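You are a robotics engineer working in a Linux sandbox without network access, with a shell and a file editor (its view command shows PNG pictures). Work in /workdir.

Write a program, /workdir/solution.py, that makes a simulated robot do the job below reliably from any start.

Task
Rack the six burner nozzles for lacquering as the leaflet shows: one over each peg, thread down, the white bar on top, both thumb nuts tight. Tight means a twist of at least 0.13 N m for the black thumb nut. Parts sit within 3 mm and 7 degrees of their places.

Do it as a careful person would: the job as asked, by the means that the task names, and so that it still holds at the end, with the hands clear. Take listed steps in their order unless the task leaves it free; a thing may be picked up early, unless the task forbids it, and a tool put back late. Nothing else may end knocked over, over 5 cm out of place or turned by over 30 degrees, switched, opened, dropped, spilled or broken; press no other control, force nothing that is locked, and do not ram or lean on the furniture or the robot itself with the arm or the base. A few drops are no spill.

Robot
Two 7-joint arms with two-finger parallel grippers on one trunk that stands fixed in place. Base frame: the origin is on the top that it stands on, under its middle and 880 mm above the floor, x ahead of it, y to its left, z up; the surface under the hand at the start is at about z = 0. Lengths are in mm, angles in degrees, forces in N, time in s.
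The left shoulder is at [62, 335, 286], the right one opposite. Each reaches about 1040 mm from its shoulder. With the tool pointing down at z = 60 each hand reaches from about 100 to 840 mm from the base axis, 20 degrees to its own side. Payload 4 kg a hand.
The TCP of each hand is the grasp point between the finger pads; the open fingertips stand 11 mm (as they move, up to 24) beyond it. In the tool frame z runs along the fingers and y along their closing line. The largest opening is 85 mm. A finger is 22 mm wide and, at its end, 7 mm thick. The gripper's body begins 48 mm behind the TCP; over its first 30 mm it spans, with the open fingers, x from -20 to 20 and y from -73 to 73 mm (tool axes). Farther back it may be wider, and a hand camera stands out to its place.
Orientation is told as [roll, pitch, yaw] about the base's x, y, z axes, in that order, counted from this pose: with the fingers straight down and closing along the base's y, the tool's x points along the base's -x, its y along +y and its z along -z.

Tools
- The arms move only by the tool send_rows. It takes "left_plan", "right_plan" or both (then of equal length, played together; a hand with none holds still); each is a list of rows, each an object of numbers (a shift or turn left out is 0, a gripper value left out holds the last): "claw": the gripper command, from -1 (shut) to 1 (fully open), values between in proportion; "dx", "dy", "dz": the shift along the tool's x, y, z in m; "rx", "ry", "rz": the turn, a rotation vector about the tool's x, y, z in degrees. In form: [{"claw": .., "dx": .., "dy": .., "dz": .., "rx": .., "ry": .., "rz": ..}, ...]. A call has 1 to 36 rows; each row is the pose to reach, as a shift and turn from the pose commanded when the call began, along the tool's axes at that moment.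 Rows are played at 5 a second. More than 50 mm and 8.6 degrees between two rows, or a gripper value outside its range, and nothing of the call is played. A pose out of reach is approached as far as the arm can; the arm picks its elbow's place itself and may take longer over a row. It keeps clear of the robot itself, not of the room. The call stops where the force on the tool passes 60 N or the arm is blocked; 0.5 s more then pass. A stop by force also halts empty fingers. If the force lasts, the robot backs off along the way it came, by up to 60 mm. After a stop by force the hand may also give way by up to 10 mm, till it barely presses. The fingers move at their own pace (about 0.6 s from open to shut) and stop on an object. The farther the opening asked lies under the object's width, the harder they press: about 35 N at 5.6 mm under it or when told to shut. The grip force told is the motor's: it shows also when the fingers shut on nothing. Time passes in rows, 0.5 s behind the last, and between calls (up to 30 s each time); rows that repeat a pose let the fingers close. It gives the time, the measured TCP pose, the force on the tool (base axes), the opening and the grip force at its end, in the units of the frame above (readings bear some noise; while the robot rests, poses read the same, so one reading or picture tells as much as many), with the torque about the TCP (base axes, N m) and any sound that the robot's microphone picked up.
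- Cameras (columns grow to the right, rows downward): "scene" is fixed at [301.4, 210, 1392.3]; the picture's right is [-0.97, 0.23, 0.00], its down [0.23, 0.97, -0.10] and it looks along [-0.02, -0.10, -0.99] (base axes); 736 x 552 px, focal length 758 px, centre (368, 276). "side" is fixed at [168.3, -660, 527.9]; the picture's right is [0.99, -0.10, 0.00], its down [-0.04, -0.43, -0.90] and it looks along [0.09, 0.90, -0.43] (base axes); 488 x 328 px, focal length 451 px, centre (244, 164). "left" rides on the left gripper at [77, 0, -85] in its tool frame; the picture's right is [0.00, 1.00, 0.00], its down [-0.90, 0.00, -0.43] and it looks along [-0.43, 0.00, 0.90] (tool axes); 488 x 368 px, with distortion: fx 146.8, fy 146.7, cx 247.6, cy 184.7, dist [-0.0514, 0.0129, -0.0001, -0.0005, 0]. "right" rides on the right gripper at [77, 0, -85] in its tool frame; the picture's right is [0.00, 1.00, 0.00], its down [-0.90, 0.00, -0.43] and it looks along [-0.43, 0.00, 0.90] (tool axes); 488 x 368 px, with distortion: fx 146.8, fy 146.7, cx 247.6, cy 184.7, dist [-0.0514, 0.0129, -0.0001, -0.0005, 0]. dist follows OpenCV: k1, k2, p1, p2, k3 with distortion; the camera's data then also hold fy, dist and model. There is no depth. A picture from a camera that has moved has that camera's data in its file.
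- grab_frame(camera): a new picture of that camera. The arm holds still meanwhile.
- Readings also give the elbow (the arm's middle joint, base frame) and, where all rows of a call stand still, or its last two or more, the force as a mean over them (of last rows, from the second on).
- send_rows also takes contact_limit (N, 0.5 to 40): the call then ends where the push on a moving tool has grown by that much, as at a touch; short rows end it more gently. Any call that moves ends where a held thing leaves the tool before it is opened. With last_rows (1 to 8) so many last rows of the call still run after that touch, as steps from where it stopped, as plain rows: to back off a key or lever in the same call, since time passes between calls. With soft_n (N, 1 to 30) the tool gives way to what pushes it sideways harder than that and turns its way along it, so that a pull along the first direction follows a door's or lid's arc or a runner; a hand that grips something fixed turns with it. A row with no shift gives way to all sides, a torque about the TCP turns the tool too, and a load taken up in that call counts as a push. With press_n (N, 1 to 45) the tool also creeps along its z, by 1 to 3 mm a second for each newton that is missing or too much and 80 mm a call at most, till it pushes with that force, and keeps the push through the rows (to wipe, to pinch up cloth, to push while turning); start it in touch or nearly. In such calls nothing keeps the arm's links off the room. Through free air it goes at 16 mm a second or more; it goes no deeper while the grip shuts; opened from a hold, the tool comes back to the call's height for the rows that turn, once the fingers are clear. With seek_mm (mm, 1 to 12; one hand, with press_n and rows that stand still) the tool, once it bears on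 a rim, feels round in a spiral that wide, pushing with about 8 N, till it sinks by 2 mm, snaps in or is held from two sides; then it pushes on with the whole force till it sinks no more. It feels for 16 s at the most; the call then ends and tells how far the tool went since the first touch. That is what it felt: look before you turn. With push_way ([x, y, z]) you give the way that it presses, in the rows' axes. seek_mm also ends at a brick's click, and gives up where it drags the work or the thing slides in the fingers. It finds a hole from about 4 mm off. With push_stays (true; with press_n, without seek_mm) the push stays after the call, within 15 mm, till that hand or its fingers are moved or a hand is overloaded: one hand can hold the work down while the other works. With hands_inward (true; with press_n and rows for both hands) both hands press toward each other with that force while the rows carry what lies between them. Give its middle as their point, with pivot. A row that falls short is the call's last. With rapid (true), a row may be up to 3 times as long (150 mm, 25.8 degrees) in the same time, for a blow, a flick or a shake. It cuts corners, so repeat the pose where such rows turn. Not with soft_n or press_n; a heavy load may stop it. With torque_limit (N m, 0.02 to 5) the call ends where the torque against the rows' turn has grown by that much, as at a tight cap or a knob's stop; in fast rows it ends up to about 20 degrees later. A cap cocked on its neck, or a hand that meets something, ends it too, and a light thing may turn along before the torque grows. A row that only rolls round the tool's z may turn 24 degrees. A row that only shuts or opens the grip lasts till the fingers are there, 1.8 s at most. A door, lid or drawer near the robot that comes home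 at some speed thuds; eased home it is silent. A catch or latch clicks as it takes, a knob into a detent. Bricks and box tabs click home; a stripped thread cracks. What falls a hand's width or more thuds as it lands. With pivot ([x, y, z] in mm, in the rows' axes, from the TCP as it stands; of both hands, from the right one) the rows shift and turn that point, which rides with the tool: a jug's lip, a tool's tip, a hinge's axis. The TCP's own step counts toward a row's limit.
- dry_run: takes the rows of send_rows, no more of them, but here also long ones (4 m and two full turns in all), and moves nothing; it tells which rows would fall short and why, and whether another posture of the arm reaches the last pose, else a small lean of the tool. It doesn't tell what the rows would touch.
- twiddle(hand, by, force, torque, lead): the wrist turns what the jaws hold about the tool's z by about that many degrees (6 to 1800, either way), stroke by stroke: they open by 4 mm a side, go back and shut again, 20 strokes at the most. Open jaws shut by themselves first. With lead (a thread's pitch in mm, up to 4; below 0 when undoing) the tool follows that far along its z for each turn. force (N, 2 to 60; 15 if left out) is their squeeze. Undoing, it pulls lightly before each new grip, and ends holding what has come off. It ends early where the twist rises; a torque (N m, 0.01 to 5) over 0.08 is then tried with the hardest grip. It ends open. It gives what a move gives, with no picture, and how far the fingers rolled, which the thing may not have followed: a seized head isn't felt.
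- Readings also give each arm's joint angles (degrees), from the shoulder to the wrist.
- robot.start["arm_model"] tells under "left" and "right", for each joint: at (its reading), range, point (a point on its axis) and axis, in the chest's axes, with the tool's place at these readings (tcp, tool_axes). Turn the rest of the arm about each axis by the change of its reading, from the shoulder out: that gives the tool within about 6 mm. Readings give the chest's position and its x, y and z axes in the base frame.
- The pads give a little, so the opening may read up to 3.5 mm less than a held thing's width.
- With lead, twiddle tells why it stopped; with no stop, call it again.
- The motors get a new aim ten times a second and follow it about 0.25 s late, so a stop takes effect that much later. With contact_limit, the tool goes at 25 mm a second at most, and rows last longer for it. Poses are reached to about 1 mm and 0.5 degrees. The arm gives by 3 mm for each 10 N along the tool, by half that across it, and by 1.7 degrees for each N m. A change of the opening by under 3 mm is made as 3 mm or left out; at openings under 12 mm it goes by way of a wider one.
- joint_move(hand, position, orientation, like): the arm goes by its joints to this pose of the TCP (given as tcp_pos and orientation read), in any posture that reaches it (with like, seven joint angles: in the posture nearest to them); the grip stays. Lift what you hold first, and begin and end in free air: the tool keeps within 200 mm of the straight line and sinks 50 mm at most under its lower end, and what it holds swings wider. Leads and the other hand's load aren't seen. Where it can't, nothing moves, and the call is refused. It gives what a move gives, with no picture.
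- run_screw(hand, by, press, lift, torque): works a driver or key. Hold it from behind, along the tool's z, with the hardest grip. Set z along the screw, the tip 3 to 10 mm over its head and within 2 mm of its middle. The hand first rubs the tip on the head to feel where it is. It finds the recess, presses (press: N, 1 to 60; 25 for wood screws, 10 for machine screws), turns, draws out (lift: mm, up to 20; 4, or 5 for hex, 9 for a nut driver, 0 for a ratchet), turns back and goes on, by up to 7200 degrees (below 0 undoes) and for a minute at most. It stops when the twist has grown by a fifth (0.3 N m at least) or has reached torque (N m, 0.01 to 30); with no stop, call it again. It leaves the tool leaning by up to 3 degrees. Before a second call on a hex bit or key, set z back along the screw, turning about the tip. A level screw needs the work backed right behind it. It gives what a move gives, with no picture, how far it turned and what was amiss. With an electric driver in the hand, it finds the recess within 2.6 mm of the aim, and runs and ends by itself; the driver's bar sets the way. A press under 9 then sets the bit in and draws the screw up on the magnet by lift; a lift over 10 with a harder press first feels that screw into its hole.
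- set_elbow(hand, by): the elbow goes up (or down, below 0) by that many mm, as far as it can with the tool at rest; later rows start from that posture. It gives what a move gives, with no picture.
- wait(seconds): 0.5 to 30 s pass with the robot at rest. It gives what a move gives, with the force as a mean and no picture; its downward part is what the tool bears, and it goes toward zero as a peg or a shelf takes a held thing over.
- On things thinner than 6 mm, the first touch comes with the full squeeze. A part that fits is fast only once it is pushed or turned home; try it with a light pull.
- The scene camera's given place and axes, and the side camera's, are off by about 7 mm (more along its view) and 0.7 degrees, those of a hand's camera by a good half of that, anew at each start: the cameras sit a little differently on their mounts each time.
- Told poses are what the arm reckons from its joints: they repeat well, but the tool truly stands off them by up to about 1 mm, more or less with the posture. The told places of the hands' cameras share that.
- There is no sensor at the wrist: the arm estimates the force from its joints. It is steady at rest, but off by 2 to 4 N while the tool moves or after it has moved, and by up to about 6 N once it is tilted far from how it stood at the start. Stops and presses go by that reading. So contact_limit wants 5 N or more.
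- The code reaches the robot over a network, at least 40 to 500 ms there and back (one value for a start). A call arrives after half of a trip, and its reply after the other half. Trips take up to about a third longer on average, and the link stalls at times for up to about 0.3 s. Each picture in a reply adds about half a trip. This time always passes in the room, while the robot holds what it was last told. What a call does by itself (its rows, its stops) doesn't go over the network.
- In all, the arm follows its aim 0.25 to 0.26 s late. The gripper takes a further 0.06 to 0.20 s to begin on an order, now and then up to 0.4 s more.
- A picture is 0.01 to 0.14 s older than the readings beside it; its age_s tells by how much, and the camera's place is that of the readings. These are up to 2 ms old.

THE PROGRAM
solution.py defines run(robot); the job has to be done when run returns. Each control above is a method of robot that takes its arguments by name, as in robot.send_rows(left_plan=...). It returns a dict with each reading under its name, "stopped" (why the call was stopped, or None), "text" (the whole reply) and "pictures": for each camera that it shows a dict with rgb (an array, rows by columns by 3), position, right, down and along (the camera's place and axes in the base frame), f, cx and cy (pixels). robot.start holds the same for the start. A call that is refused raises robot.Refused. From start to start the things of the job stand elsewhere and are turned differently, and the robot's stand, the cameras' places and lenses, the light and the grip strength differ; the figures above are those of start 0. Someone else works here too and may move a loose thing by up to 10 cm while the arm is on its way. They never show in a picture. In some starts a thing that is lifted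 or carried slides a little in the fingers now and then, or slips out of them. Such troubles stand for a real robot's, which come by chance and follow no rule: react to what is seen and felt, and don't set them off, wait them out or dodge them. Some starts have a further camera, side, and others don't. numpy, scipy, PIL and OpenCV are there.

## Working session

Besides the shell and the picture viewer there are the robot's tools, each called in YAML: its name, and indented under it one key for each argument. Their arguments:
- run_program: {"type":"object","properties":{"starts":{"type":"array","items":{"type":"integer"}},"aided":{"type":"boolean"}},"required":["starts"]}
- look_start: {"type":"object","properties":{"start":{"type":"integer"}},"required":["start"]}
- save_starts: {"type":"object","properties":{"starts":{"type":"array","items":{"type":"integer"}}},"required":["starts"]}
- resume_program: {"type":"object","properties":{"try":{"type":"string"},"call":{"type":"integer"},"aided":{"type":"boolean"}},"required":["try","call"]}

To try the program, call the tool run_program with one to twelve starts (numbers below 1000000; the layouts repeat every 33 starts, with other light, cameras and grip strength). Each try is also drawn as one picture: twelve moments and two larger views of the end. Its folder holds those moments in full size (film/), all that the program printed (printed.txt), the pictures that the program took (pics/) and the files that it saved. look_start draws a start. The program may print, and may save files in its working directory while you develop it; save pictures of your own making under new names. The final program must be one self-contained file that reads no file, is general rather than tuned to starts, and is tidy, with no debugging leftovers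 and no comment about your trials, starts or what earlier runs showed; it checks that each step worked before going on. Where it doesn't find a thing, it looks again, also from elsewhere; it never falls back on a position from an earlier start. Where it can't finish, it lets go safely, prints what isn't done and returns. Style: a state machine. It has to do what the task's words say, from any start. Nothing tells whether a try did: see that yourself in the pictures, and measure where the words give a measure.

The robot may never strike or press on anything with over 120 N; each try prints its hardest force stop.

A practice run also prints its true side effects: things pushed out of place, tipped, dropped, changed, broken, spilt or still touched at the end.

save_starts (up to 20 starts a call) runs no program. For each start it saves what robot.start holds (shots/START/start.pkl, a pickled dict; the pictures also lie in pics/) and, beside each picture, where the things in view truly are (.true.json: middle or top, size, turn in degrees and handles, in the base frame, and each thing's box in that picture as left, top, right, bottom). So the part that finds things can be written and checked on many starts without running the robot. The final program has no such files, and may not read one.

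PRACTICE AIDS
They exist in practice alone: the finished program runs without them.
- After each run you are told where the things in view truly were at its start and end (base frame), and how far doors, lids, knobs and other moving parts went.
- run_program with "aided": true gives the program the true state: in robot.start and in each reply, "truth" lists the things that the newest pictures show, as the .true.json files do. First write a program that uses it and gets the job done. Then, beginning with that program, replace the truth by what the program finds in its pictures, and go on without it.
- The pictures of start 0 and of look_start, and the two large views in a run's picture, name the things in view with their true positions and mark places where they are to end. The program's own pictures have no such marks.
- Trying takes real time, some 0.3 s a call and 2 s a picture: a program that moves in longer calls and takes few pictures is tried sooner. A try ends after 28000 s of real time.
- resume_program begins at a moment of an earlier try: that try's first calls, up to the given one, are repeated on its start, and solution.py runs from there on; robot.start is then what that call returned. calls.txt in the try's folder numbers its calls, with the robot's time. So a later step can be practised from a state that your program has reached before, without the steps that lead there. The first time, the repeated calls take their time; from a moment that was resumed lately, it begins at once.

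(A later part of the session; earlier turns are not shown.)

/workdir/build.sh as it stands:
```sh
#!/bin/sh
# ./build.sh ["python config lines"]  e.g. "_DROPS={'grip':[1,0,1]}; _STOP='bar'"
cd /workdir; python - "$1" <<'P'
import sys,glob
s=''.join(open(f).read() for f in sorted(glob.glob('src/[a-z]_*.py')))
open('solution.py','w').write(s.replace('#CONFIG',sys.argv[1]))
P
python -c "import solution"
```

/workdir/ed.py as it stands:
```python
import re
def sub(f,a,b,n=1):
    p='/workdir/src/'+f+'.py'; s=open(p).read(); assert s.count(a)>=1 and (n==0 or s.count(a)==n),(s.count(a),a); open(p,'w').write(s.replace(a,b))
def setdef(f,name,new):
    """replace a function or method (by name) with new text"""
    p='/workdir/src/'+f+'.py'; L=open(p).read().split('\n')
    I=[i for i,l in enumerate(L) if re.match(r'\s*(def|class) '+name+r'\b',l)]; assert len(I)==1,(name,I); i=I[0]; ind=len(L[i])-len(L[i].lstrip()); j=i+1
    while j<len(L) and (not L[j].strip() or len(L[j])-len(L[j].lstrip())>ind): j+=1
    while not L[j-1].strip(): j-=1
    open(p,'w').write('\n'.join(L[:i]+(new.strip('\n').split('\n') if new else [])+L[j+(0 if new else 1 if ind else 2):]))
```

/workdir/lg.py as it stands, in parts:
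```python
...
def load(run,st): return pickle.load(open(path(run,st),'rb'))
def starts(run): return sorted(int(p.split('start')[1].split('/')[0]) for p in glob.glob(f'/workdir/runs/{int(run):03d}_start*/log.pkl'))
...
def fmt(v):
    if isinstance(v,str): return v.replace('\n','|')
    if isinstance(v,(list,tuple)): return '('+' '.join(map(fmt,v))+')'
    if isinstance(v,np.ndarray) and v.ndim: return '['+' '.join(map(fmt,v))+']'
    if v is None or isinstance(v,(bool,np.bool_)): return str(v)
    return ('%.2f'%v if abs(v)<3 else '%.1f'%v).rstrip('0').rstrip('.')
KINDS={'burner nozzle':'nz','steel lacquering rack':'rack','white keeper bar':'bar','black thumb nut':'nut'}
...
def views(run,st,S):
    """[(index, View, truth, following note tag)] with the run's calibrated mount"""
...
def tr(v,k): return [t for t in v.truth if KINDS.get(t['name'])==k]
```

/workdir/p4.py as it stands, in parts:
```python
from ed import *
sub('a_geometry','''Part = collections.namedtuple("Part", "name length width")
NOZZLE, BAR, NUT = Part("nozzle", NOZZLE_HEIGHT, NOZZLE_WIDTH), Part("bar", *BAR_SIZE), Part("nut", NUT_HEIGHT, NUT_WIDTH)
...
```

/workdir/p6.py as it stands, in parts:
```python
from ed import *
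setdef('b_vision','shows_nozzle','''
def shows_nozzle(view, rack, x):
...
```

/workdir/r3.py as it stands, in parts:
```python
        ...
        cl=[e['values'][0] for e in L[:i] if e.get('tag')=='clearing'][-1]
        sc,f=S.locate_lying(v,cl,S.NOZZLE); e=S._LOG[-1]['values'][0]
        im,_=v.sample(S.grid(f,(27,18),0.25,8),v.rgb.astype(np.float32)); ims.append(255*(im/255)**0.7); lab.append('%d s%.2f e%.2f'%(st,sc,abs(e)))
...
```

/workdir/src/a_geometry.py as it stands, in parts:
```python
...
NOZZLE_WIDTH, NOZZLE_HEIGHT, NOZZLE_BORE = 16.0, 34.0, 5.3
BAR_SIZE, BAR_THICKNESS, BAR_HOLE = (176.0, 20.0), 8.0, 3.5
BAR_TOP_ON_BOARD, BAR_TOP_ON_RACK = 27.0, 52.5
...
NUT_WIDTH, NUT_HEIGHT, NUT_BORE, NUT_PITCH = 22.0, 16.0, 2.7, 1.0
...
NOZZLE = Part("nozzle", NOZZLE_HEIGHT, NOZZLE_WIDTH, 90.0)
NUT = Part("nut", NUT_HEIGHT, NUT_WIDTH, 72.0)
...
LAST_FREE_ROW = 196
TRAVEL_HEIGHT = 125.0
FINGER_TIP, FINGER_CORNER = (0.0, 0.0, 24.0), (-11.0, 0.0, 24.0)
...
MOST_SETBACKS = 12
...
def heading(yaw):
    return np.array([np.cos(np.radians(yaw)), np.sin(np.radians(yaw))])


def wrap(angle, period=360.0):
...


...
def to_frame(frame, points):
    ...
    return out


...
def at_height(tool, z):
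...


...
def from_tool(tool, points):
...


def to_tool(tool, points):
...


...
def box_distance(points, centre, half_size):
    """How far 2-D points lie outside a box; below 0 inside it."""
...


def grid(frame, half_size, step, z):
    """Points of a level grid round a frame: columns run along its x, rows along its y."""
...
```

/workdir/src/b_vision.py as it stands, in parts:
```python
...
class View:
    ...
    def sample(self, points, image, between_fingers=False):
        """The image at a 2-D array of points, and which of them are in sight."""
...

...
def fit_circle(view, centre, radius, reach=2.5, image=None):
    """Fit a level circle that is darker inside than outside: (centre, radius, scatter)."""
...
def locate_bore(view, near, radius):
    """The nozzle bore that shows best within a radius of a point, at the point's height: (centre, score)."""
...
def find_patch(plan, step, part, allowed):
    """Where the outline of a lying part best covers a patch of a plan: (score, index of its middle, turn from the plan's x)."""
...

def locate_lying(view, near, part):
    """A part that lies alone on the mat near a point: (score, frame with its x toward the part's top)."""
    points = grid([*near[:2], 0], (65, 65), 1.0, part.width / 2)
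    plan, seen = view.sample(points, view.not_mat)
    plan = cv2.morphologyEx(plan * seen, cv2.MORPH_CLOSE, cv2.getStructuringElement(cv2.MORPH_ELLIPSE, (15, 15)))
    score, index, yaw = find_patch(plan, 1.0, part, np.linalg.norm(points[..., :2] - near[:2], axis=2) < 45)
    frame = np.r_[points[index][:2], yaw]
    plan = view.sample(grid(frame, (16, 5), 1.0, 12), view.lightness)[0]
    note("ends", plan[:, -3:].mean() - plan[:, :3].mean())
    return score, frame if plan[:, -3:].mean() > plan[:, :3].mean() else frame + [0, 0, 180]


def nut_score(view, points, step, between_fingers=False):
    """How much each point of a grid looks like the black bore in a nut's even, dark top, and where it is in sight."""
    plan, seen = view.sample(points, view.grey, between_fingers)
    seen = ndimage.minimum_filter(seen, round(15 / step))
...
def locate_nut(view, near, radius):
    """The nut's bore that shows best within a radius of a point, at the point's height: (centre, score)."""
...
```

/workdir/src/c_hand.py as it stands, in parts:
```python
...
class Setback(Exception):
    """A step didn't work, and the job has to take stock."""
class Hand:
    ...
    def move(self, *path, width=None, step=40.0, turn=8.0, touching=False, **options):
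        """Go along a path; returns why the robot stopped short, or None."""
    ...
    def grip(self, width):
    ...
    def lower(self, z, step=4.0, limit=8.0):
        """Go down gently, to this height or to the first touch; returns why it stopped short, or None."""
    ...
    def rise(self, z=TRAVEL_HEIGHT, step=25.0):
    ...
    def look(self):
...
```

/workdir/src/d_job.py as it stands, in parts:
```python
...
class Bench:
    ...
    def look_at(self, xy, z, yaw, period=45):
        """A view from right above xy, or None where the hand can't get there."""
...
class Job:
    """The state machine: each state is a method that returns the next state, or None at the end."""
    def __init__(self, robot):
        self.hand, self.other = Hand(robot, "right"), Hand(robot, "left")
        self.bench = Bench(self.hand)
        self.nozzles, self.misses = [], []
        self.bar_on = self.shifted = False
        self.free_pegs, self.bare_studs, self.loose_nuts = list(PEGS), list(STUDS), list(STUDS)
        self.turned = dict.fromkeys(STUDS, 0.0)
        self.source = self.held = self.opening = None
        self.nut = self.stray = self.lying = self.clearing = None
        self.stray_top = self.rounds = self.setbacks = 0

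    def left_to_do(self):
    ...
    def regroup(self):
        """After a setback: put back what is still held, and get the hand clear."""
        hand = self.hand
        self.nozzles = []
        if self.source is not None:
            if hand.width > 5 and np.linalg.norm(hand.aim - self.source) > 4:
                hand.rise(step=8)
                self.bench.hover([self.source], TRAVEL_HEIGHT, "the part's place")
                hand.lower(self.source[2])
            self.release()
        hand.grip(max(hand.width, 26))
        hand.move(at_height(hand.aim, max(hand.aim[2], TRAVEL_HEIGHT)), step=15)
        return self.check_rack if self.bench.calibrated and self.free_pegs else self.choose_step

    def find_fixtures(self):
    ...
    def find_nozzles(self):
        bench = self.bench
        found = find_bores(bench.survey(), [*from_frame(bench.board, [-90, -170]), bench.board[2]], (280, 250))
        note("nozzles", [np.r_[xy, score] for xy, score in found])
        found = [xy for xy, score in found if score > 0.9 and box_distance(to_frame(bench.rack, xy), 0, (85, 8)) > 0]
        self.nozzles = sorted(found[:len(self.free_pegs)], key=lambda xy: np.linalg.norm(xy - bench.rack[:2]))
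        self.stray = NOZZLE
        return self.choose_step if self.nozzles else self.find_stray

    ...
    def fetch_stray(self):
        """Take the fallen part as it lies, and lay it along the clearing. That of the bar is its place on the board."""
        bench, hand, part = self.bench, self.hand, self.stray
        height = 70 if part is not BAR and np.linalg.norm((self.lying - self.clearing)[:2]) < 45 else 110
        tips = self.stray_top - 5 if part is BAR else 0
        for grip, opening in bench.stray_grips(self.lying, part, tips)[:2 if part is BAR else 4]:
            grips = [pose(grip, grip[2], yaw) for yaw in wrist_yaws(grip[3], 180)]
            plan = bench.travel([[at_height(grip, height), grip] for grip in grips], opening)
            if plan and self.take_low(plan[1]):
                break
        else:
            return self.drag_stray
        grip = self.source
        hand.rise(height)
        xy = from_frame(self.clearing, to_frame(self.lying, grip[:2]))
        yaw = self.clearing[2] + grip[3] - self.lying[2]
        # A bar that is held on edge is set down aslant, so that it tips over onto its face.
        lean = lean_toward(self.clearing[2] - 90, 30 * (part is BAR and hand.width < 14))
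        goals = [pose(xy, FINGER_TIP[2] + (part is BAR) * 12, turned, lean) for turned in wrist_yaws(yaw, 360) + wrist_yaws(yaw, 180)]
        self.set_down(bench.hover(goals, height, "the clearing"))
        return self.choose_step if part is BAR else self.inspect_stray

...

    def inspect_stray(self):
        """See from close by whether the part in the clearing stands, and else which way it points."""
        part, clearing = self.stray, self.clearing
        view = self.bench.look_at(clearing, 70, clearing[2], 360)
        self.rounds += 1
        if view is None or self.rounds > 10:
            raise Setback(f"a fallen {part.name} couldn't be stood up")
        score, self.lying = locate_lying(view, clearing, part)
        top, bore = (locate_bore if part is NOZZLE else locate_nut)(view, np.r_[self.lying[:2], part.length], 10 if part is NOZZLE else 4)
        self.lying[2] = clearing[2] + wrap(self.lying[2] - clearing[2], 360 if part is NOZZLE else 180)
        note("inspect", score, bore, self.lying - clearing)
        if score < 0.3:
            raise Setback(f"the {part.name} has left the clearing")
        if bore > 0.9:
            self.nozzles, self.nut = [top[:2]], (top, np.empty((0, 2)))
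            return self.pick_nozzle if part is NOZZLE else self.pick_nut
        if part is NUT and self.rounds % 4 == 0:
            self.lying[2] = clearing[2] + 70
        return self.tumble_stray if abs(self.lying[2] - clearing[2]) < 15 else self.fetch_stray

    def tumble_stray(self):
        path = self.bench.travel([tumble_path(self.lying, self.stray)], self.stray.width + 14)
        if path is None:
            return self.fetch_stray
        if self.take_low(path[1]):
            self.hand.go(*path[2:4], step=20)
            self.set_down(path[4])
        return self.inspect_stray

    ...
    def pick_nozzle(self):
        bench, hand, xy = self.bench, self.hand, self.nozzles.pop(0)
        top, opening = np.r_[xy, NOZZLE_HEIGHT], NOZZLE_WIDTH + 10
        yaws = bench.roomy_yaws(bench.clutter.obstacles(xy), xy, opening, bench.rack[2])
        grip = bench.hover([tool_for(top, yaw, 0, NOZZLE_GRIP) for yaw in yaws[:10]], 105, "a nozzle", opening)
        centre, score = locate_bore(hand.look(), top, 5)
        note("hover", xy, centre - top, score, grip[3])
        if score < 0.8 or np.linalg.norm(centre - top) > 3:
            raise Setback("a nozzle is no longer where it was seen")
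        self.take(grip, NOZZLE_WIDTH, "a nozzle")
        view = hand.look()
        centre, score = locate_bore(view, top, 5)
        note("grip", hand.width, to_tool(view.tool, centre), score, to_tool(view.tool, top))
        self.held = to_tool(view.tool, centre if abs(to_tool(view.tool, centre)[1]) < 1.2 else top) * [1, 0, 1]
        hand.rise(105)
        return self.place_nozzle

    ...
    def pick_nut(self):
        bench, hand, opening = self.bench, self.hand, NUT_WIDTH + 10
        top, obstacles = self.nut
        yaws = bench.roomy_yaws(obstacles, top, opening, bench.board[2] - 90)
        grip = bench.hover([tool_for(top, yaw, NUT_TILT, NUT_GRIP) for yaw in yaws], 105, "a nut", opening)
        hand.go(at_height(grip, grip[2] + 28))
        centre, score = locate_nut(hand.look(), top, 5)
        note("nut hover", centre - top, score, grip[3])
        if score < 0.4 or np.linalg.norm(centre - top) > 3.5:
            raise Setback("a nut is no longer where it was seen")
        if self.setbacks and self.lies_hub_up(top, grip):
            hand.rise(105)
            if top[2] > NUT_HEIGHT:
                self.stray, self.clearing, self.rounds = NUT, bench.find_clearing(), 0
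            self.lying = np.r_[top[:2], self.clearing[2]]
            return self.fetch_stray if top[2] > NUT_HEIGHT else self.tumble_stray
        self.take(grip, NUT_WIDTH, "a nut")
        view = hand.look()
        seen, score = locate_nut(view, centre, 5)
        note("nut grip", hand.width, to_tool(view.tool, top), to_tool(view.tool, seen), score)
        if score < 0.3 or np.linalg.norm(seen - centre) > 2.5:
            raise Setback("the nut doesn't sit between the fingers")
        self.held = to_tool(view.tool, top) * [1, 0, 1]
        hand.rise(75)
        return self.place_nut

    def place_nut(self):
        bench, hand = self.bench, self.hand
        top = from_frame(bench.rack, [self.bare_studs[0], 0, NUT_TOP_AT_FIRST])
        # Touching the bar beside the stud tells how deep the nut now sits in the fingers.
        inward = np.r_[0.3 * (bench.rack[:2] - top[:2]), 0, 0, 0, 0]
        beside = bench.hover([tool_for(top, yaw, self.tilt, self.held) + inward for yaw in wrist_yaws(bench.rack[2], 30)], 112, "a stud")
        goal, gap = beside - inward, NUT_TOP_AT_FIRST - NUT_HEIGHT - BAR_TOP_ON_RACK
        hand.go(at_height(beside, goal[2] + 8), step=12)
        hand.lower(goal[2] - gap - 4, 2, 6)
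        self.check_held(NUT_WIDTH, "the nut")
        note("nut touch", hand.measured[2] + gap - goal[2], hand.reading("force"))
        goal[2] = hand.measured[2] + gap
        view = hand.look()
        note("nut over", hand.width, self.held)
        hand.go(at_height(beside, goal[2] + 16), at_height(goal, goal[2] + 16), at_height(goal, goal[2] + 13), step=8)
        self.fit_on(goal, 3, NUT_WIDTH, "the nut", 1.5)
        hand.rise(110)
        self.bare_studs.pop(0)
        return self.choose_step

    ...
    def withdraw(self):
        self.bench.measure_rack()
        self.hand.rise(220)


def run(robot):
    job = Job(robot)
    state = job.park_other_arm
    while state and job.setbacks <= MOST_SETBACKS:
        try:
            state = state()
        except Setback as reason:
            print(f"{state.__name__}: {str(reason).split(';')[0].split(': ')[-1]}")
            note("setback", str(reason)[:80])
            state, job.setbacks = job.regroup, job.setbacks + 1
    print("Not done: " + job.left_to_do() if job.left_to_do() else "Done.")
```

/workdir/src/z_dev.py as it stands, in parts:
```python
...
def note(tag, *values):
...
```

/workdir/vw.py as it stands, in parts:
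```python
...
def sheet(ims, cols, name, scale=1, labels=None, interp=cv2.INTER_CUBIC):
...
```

View /workdir/v/a.png

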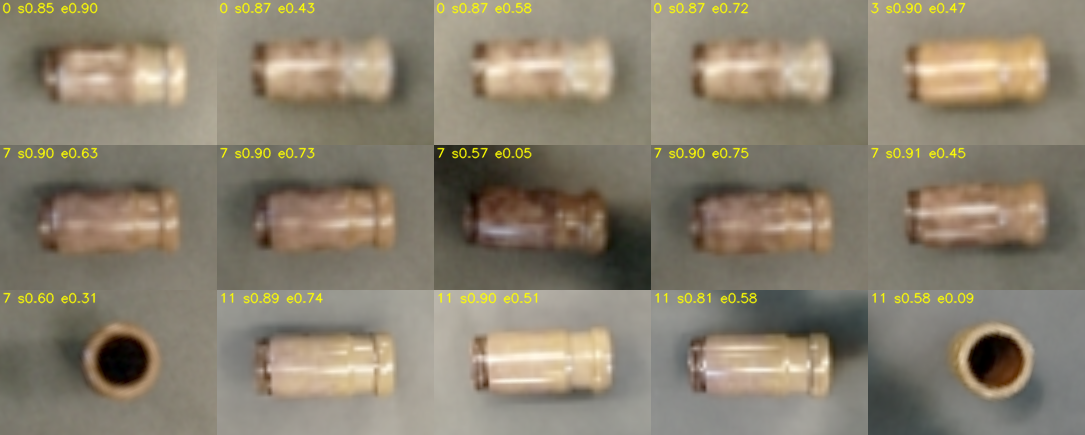

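```bash
cd /workdir && cat > s4.py <<'E'
import lg,numpy as np,solution as S
for run in (21,24,25):
    for st in lg.starts(run):
        V=lg.views(run,st,S); L=lg.load(run,st)
        for v in V:
            if v.tag in('nut over','bar over'):
                k=v.tag[:3]
                g=[w for w in V if w.i<v.i and w.tag==k+' grip'][-1]
                o=[]
                for w in (g,v):
                    c=[(S.to_tool(w.tool,t['centre']),t['tilt']) for t in lg.tr(w,k)]; 
                    o.append(min(c,key=lambda x:np.linalg.norm(x[0])) if c else (np.zeros(3),0))
                fit=[(e['tag'],e['values'][1]) for e in L[v.i:v.i+14] if e.get('tag') in('fit','push','seek')]
                d=o[1][0]-o[0][0]
                if np.linalg.norm(d)>0.8 or len(fit)>1: print(run,st,k,d,o[1][1],lg.fmt(fit))
                else: print('.',end='')
E
python s4.py
```

```text
21 12 bar [-2.19  0.44 -1.  ] 0 ((fit -0.5))
.21 12 nut [-0.2   0.54 -0.56] 0 ((fit -0.4))
21 16 bar [ 0.53 -0.57 -0.9 ] 0 ((fit -0.36))
21 16 nut [ 0.94 -0.28 -0.21] 0 ((fit -0.1))
21 16 nut [ 1.03 -0.64 -0.63] 0 ((fit 0))
21 22 bar [ 0.   0.1 -0.9] 0 ((fit -0.16))
21 22 nut [-0.45  0.19 -1.21] 1 ((fit -0.3))
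21 22 nut [ 0.2   0.73 -0.57] 0 ((fit -0.3))
.21 24 nut [ 0.97 -0.38 -0.55] 0 ((fit -0.5))
21 24 nut [ 0.18  0.17 -1.03] 0 ((fit -0.2))
21 26 bar [ 0.51  0.25 -1.  ] 0 ((fit -0.36))
21 26 nut [ 1.1   0.33 -0.95] 0 ((fit -0.1))
21 26 nut [-0.43 -0.74 -1.99] 1 ((fit 0))
25 8 bar [-0.64  0.64 -0.2 ] 0 ((fit -1))
25 13 bar [-0.4  -0.31 -0.7 ] 0 ((fit -0.97))
25 14 bar [-0.53 -0.63  0.  ] 0 ((fit -1))
```

```bash
cd /workdir && cat > s5.py <<'E'
import lg,numpy as np,solution as S,vw
ims=[]
for run in (21,25):
    for st in lg.starts(run):
        V=lg.views(run,st,S)
        for v in V:
            if v.tag=='nut over':
                g=[w for w in V if w.i<v.i and w.tag=='nut grip'][-1]
                was=S.from_tool(v.tool,g.note[2]); c,sc=S.locate_nut(v,was,7)
                print(run,st,c-was,round(sc,2),round(g.note[3],2))
                for w in (g,v): ims.append(w.sample(S.grid([*S.from_tool(w.tool,g.note[2])[:2],w.tool[3]],(18,18),0.25,S.from_tool(w.tool,g.note[2])[2]),w.rgb,True)[0])
vw.sheet([255*(i/255)**0.6 for i in ims],8,'a')
E
python s5.py
```

```text
21 12 [-0.27  0.91  0.  ] 0.56 0.56
21 12 [-0.22  0.38  0.  ] 1.2 0.37
21 16 [-0.29 -0.12  0.  ] 1.3 0.94
21 16 [0.09 0.31 0.  ] 0.42 0.93
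21 22 [-0.21 -1.08  0.  ] 0.59 0.74
21 22 [ 0.19 -0.45  0.  ] 0.53 0.57
21 24 [0.07 0.41 0.  ] 1.43 1.09
21 24 [ 0.5  -0.01  0.  ] 0.33 0.83
21 26 [-0.29  0.12  0.  ] 1.1 0.99
21 26 [ 0.28 -0.35  0.  ] 0.19 0.53
```

View /workdir/v/a.png

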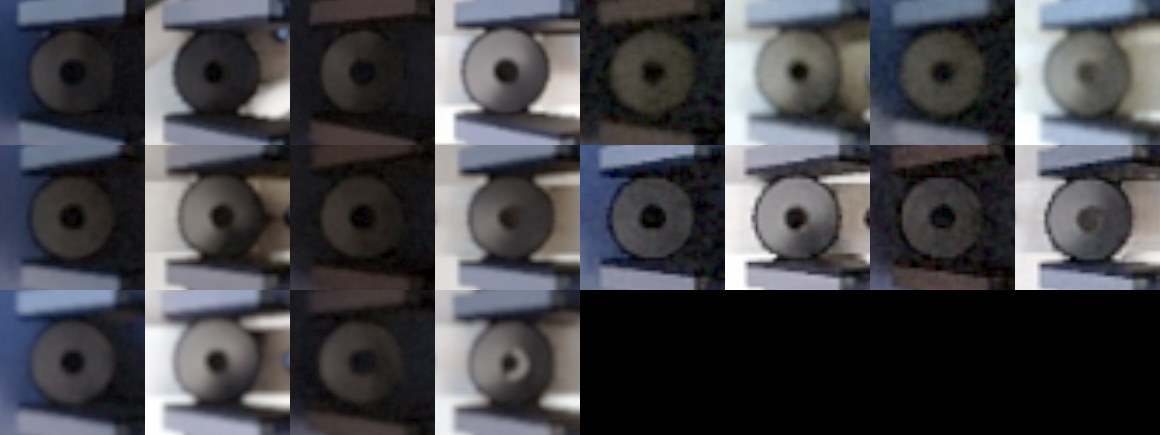

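View /workdir/start0/pics/000_scene.png

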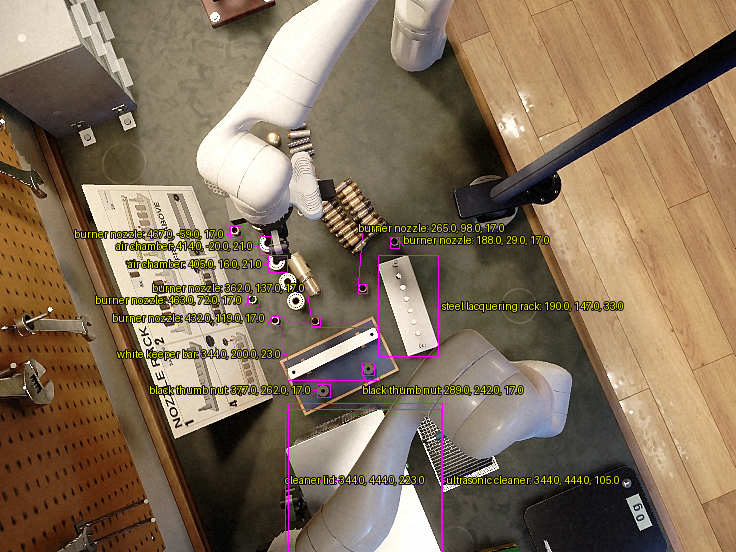

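```bash
cd /workdir && cat > s6.py <<'E'
import lg,numpy as np,solution as S,vw
# where fallen parts came to lie (base frame and board frame)
for run in (14,18,21,22,24,25,26):
    for st in lg.starts(run):
        L=lg.load(run,st); b=[e['values'][1] for e in L if e.get('tag')=='find board']
        seen=[]
        for e in L:
            for t in e.get('truth') or []:
                if lg.KINDS.get(t['name']) in('nz','nut') and t['tilt']>30 and t['centre'][2]<25:
                    c=np.array(t['centre'][:2])
                    if all(np.linalg.norm(c-s)>25 for s in seen): seen.append(c)
        if seen and b: print(run,st,' '.join('%s%s'%(c.astype(int),S.to_frame(b[0],c).astype(int)) for c in seen))
V=lg.views(22,3,S); vw.sheet([V[0].rgb],1,'a',1.5)
E
python s6.py
```

```text
14 8 [402 170][ 31 -87] [490 148][ 116 -120]
14 14 [  94 -222][-276 -399] [-172 -270][-540 -459] [-220 -413][-581 -604]
18 12 [54 99][-325  -26] [-199  148][-579   11] [-187 1245][-615 1108] [-175 1275][-605 1138] [-159 1318][-591 1182] [ 111 1744][-339 1619]
18 14 [281 205][-110   34]
18 29 [311   9][ -84 -149]
21 9 [287 165][ 11 -89]
21 21 [320 116][-78 -85]
21 28 [337   4][-28 -97]
22 0 [241  50][-131 -153] [236 142][-116  -62] [243  98][-118 -107] [101  27][-272 -146] [ 186 -131][-224 -318]
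22 3 [475 -29][  76 -161] [288  52][-103  -64] [ 445 -125][  37 -254] [ 124 -112][-280 -213]
22 7 [300  41][-100 -156] [339  75][ -57 -127] [135 -33][-273 -208] [133  -6][-272 -181] [ 147 -111][-272 -287] [ 214 -162][-212 -346]
22 11 [140 -33][-258 -202] [ 280 -331][-144 -511] [ 448 -482][   9 -676] [ 577 -548][ 132 -753] [281 126][-103  -56] [110 103][-276  -64]
24 1 [251  31][-177 -117] [331  69][ -90 -105] [282 138][-116  -25]
24 2 [293  53][ -65 -136] [379 112][ 11 -67] [358  75][  -4 -106]
24 4 [277 -42][-114 -123] [347 -39][ -46 -108]
24 5 [210   4][-168 -220]
24 6 [273 -55][ -88 -184] [312 -52][ -49 -181] [292 200][-69  70]
24 10 [357 352][-87 217]
26 20 [324 151][-72   4] [431 141][34 -5] [116  44][-280 -102] [261  71][-135  -75]
26 23 [313  69][ -72 -107] [307 113][-75 -63]
26 25 [308  85][-106  -32]
26 27 [280 146][-101  -64] [312 141][-69 -69]
26 30 [312 129][-78 -78] [243  77][-152 -123]
```

View /workdir/v/a.png

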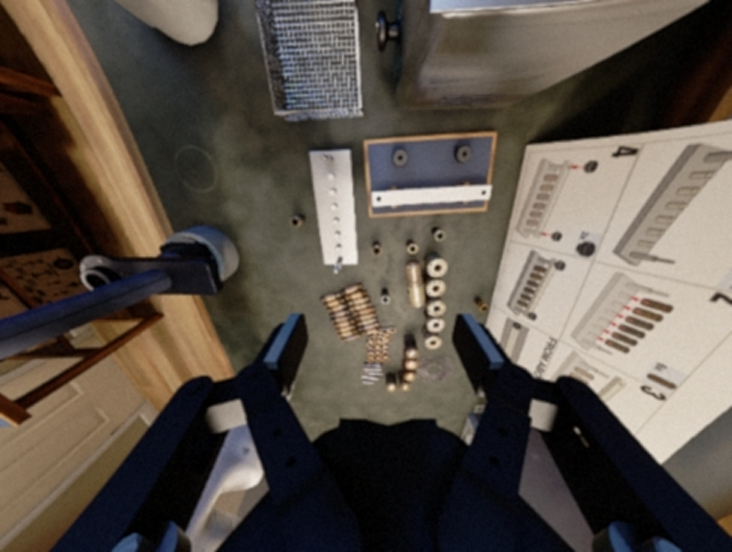

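```bash
cd /workdir && python lg.py 22 11 "" 300 470 | cut -c1-170 | head -60
```

```text
== 11
302   pic nz[-87.4 130 -106.3] y-157 t89 nz[226.6 -551 -106.3] y92 t89
305   pic nz[-110.1 267.7 -132.3] y-157 t89 nz[203.9 -413.3 -132.3] y92 t89
308   pic nz[-19.7 302.6 -106.8] y-157 t89 nz[294.3 -378.4 -106.8] y92 t89
311   pic nz[-47.2 205.5 -132.6] y-157 t89 nz[266.8 -475.5 -132.6] y92 t89
314   pic nz[-74.1 90.7 -106.3] y-157 t89 nz[239.9 -590.3 -106.3] y92 t89
317   pic nz[19.2 76.6 -131.8] y-157 t89 nz[333.2 -604.4 -131.8] y92 t89
320   pic nz[-1.7 144.9 -107] y-157 t89 nz[312.3 -536.1 -107] y92 t89
323   pic nz[-4 212.5 -131.9] y-157 t89 nz[310 -468.5 -131.9] y92 t89
326   pic nz[-107.3 34.2 -117.1] y-157 t89 nz[206.7 -646.8 -117.1] y92 t89
329   pic nz[33 59.6 -117] y-157 t89 nz[347 -621.4 -117] y92 t89
330 221s pairs 11
331 221s nozzles ([403.8 48.3 0.68] [417.7 -29.8 0.61])
332 221s stray nozzle 0.74 [281.9 125.1 8] 111.2
339 221s clearing [121 -23.7 -270] 3.1 2.88 [-275 -190]
340 221s stray grips ((22.3 -270 34) (23.7 -90 34) (95.5 -270 34) (96.8 -270 34))
347 237s low grip -1 [-0.29 0.13 -0.3 0.12 -0.09 -0.04]
349 239s low width 33.6
355   STOP stopped in row 11 (right hand): the force on the tool changed by as mu [121 -23.5 24.5]
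356 250s set down [-0.01 0.16 0.5 0.2 0.1 0.1] [0.5 -0.5 0.5] 33.6
361   pic nz[1.3 -75.9 -62.7] y-179 t89 nz[475.3 -608.9 -62.7] y92 t89
362 256s ends -0.2
363 256s inspect 0.89 0.18 [0 0 545.3]
365 257s stray grips ((0.42 360 16) (2.58 180 16) (8.9 360 16) (8.9 360 16))
375   STOP stopped in row 11 (right hand): the force on the tool changed by as mu [120.5 -23.9 23.8]
377 266s low grip 1.3 [-0.41 0.06 0.2 -0.09 -0.09 -0.11]
379 268s low width 15.6
385   STOP stopped in row 11 (right hand): the force on the tool changed by as mu [120.9 -23.4 25.5]
386 280s set down [-0.11 0.26 1.5 0.2 -0.1 -0.1] [0.3 0 -0.3] 15.6
391   pic nz[-2.6 -76.7 -61.3] y0 t89 nz[475.4 -609.7 -61.3] y92 t89
392 288s ends 0.04
393 288s inspect 0.9 0.21 [-3 0 360]
399 290s setback the clearing is out of reach
422   pic nz[-34.8 -143 -117.2] y0 t89 nz[443.2 -676 -117.2] y92 t89
423 298s rack [227.8 139.1 -76.2] 0.88 -0.54
432   pic nz[-246.7 -160.7 -130.9] y0 t89 nz[231.3 -693.7 -130.9] y92 t89
435   pic nz[-250.5 -17.9 -106.8] y0 t89 nz[227.5 -550.9 -106.8] y92 t89
438   pic nz[-274.6 119.3 -131.7] y0 t89 nz[203.4 -413.7 -131.7] y92 t89
441   pic nz[-184.4 154.1 -107.1] y0 t89 nz[293.6 -378.9 -107.1] y92 t89
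444   pic nz[-211.5 57.7 -131.8] y0 t89 nz[266.5 -475.3 -131.8] y92 t89
447   pic nz[-238.4 -58 -106.3] y0 t89 nz[239.6 -591 -106.3] y92 t89
450   pic nz[-144.9 -71.2 -132.3] y0 t89 nz[333.1 -604.2 -132.3] y92 t89
453   pic nz[-166 -4.1 -106.8] y0 t89 nz[312 -537.1 -106.8] y92 t89
456   pic nz[-167.5 64.8 -131.5] y0 t89 nz[310.5 -468.2 -131.5] y92 t89
459   pic nz[-270.7 -114.2 -117.3] y0 t89 nz[207.3 -647.2 -117.3] y92 t89
462   pic nz[-131.7 -88.9 -117.3] y0 t89 nz[346.3 -621.9 -117.3] y92 t89
463 322s pairs 11
464 322s nozzles ([403.8 48.3 0.87] [417.7 -29.8 0.62])
465 322s stray nozzle 0.73 [118.4 -23.4 8] 90
```

```bash
cd /workdir && python - <<'E'
import lg,numpy as np
for run in (21,22,24,25,26):
    for st in lg.starts(run):
        n=[e['values'][0] for e in lg.load(run,st) if e.get('tag')=='nozzles'][0]
        print('%d:%.2f/%.2f'%(st,n[5][2],n[6][2] if len(n)>6 else 0),end=' ')
E
cat > p7.py <<'E'
from ed import *
sub('b_vision','> 0.36','> 0.44')
setdef('b_vision','locate_lying','''
def locate_lying(view, near, part):
    """A part that lies alone on the mat near a point: (score, frame, contrast between its ends).

    The frame's x points away from the darker end, which on a nozzle is the thread.
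    """
    points = grid([*near[:2], 0], (65, 65), 1.0, part.width / 2)
    plan, seen = view.sample(points, view.not_mat)
    plan = cv2.morphologyEx(plan * seen, cv2.MORPH_CLOSE, cv2.getStructuringElement(cv2.MORPH_ELLIPSE, (15, 15)))
    score, index, yaw = find_patch(plan, 1.0, part, np.linalg.norm(points[..., :2] - near[:2], axis=2) < 45)
    frame = np.r_[points[index][:2], yaw]
    plan = view.sample(grid(frame, (16, 5), 1.0, 12), view.lightness)[0]
    contrast = plan[:, -3:].mean() - plan[:, :3].mean()
    return score, frame + [0, 0, 180 * (contrast < 0)], abs(contrast)
''')
setdef('d_job','inspect_stray','''
    def inspect_stray(self):
        """See from close by whether the part in the clearing stands, and else which way it points."""
        part, clearing = self.stray, self.clearing
        view = self.bench.look_at(clearing, 70, clearing[2], 360)
        self.rounds += 1
        if view is None or self.rounds > 12:
            raise Setback(f"a fallen {part.name} couldn't be stood up")
        score, self.lying, contrast = locate_lying(view, clearing, part)
        near = np.r_[self.lying[:2], part.length]
        top, bore = locate_bore(view, near, 10) if part is NOZZLE else locate_nut(view, near, 4)
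        turn = wrap(self.lying[2] - clearing[2], 360 if part is NOZZLE else 180)
        note("inspect", score, bore, self.lying[:2] - clearing[:2], turn, contrast)
        if score < 0.3:
            raise Setback(f"the {part.name} has left the clearing")
        if bore > 0.9 and part is NOZZLE:
            self.nozzles = [top[:2]]
            return self.pick_nozzle
        if bore > 0.9:
            self.nut = top, np.empty((0, 2))
            return self.pick_nut
        if part is NOZZLE and contrast < 0.2 and self.rounds < 4:
            turn = wrap(turn, 180) - 180
        if part is NUT and self.rounds % 4 == 0:
            turn = 70
        self.lying[2] = clearing[2] + turn
        return self.tumble_stray if abs(turn) < 15 else self.fetch_stray
''')
sub('d_job','''        view = hand.look()
        hole, radius, scatter = fit_circle(view, from_tool(view.tool, self.held), BAR_HOLE)
        note("bar over", hand.width, to_tool(view.tool, hole) - self.held, radius, scatter)
''','')
sub('d_job','''        if score < 0.3 or np.linalg.norm(seen - centre) > 2.5:
            raise Setback("the nut doesn't sit between the fingers")
        self.held = to_tool(view.tool, top) * [1, 0, 1]
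''','''        if score < 0.2 or np.linalg.norm(seen - centre) > 2.5:
            raise Setback("the nut doesn't sit between the fingers")
        self.held, self.held_as_seen = to_tool(view.tool, top) * [1, 0, 1], to_tool(view.tool, seen)
''')
sub('d_job','''        # Touching the bar beside the stud tells how deep the nut now sits in the fingers.
''','''        # The nut may have slid: a touch on the bar beside the stud tells how far down, a picture how far sideways.
''')
sub('d_job','''        note("nut over", hand.width, self.held)
''','''        expected = np.r_[from_tool(view.tool, self.held_as_seen)[:2], BAR_TOP_ON_RACK + NUT_HEIGHT]
        seen, score = locate_nut(view, expected, 7)
        slide = (seen - expected)[:2] @ heading(goal[3])
        note("nut over", slide, score)
        if score > 0.3 and abs(slide) > 1.3:
            goal[:2] -= slide * heading(goal[3])
''')
sub('d_job','self.source = self.held = self.opening = None','self.source = self.held = self.held_as_seen = self.opening = None')
sub('d_job','self.nozzles, self.misses = [], []','self.nozzles, self.tried_standing, self.tried_lying = [], [], []')
sub('d_job','self.misses','self.tried_lying',0)
sub('d_job','''        found = [xy for xy, score in found if score > 0.9 and box_distance(to_frame(bench.rack, xy), 0, (85, 8)) > 0]
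''','''        found = [xy for xy, score in found if box_distance(to_frame(bench.rack, xy), 0, (85, 8)) > 0
                 and score > 0.9 + 0.1 * sum(np.linalg.norm(xy - other) < 5 for other in self.tried_standing)]
''')
sub('d_job','''        top, opening = np.r_[xy, NOZZLE_HEIGHT], NOZZLE_WIDTH + 10
''','''        top, opening = np.r_[xy, NOZZLE_HEIGHT], NOZZLE_WIDTH + 10
        self.tried_standing.append(xy)
''')
sub('d_job','''        return self.check_rack if self.bench.calibrated and self.free_pegs else self.choose_step
''','''        if self.setbacks > MOST_SETBACKS:
            return self.give_up
        return self.check_rack if self.bench.calibrated and self.free_pegs else self.choose_step

    def give_up(self):
        """Lower what may still be held until it rests, let go and get the hand clear."""
        hand = self.hand
        if hand.laden:
            hand.lower(FINGER_TIP[2])
            hand.grip(min(hand.width + 8, 85))
        hand.move(at_height(hand.aim, max(hand.aim[2], CLEAR_HEIGHT)), step=15)
''')
sub('d_job','self.hand.rise(220)','self.hand.rise(CLEAR_HEIGHT)')
sub('a_geometry','TRAVEL_HEIGHT = 125.0','TRAVEL_HEIGHT, CLEAR_HEIGHT = 125.0, 220.0')
setdef('d_job','run','''
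def run(robot):
    job = Job(robot)
    state = job.park_other_arm
    while state and job.setbacks <= MOST_SETBACKS + 2:
        try:
            state = state()
        except (Setback, robot.Refused) as reason:
            print(f"{state.__name__}: {str(reason).split(';')[0].split(': ')[-1]}")
            note("setback", str(reason)[:80])
            job.setbacks += 1
            state = job.regroup if job.setbacks <= MOST_SETBACKS + 1 else job.give_up
    print("Not done: " + job.left_to_do() if job.left_to_do() else "Done.")
''')
E
python p7.py && ./build.sh; grep -n "slide" src/*.py | grep -v '"""'
```

```text
9:1.50/0.62 12:1.18/0.00 16:1.31/0.00 21:1.19/0.00 22:1.53/0.00 24:1.72/0.73 26:1.26/0.00 28:1.51/0.00 0:1.20/0.00 3:1.43/0.00 7:1.32/0.46 11:1.36/0.73 1:1.64/0.48 2:1.31/0.49 4:1.58/0.55 5:1.40/0.00 6:1.33/0.72 10:1.56/0.53 8:1.46/0.56 13:1.22/0.00 14:1.38/0.00 15:1.47/0.57 19:1.31/0.00 20:1.50/0.46 23:1.60/0.50 25:1.52/0.50 27:1.43/0.53 30:1.51/0.51 src/b_vision.py:73:    def slide(self, point, z):
src/d_job.py:631:        slide = (seen - expected)[:2] @ heading(goal[3])
src/d_job.py:632:        note("nut over", slide, score)
src/d_job.py:633:        if score > 0.3 and abs(slide) > 1.3:
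src/d_job.py:634:            goal[:2] -= slide * heading(goal[3])
```

```bash
cd /workdir && python - <<'E'
from ed import *
setdef('b_vision','slide','')
E
./build.sh && sed -n 66,78p src/b_vision.py
```

```text
        return np.stack(bent, axis=-1) * self.focal + self.centre

    def slant(self, points):
        """Tangent of the angle off the vertical under which the points are seen."""
        offset = np.asarray(points) - self.position
        return np.hypot(offset[..., 0], offset[..., 1]) / np.maximum(-offset[..., 2], 1)

    def sample(self, points, image, between_fingers=False):
        """The image at a 2-D array of points, and which of them are in sight."""
        u, v = np.moveaxis(self.project(points).astype(np.float32), -1, 0)
        last_row = image.shape[0] - 2 if between_fingers else LAST_FREE_ROW
        seen = (u > 1) & (u < image.shape[1] - 2) & (v > 1) & (v < last_row)
        return cv2.remap(image, u, v, cv2.INTER_LINEAR, borderMode=cv2.BORDER_REPLICATE), seen
```

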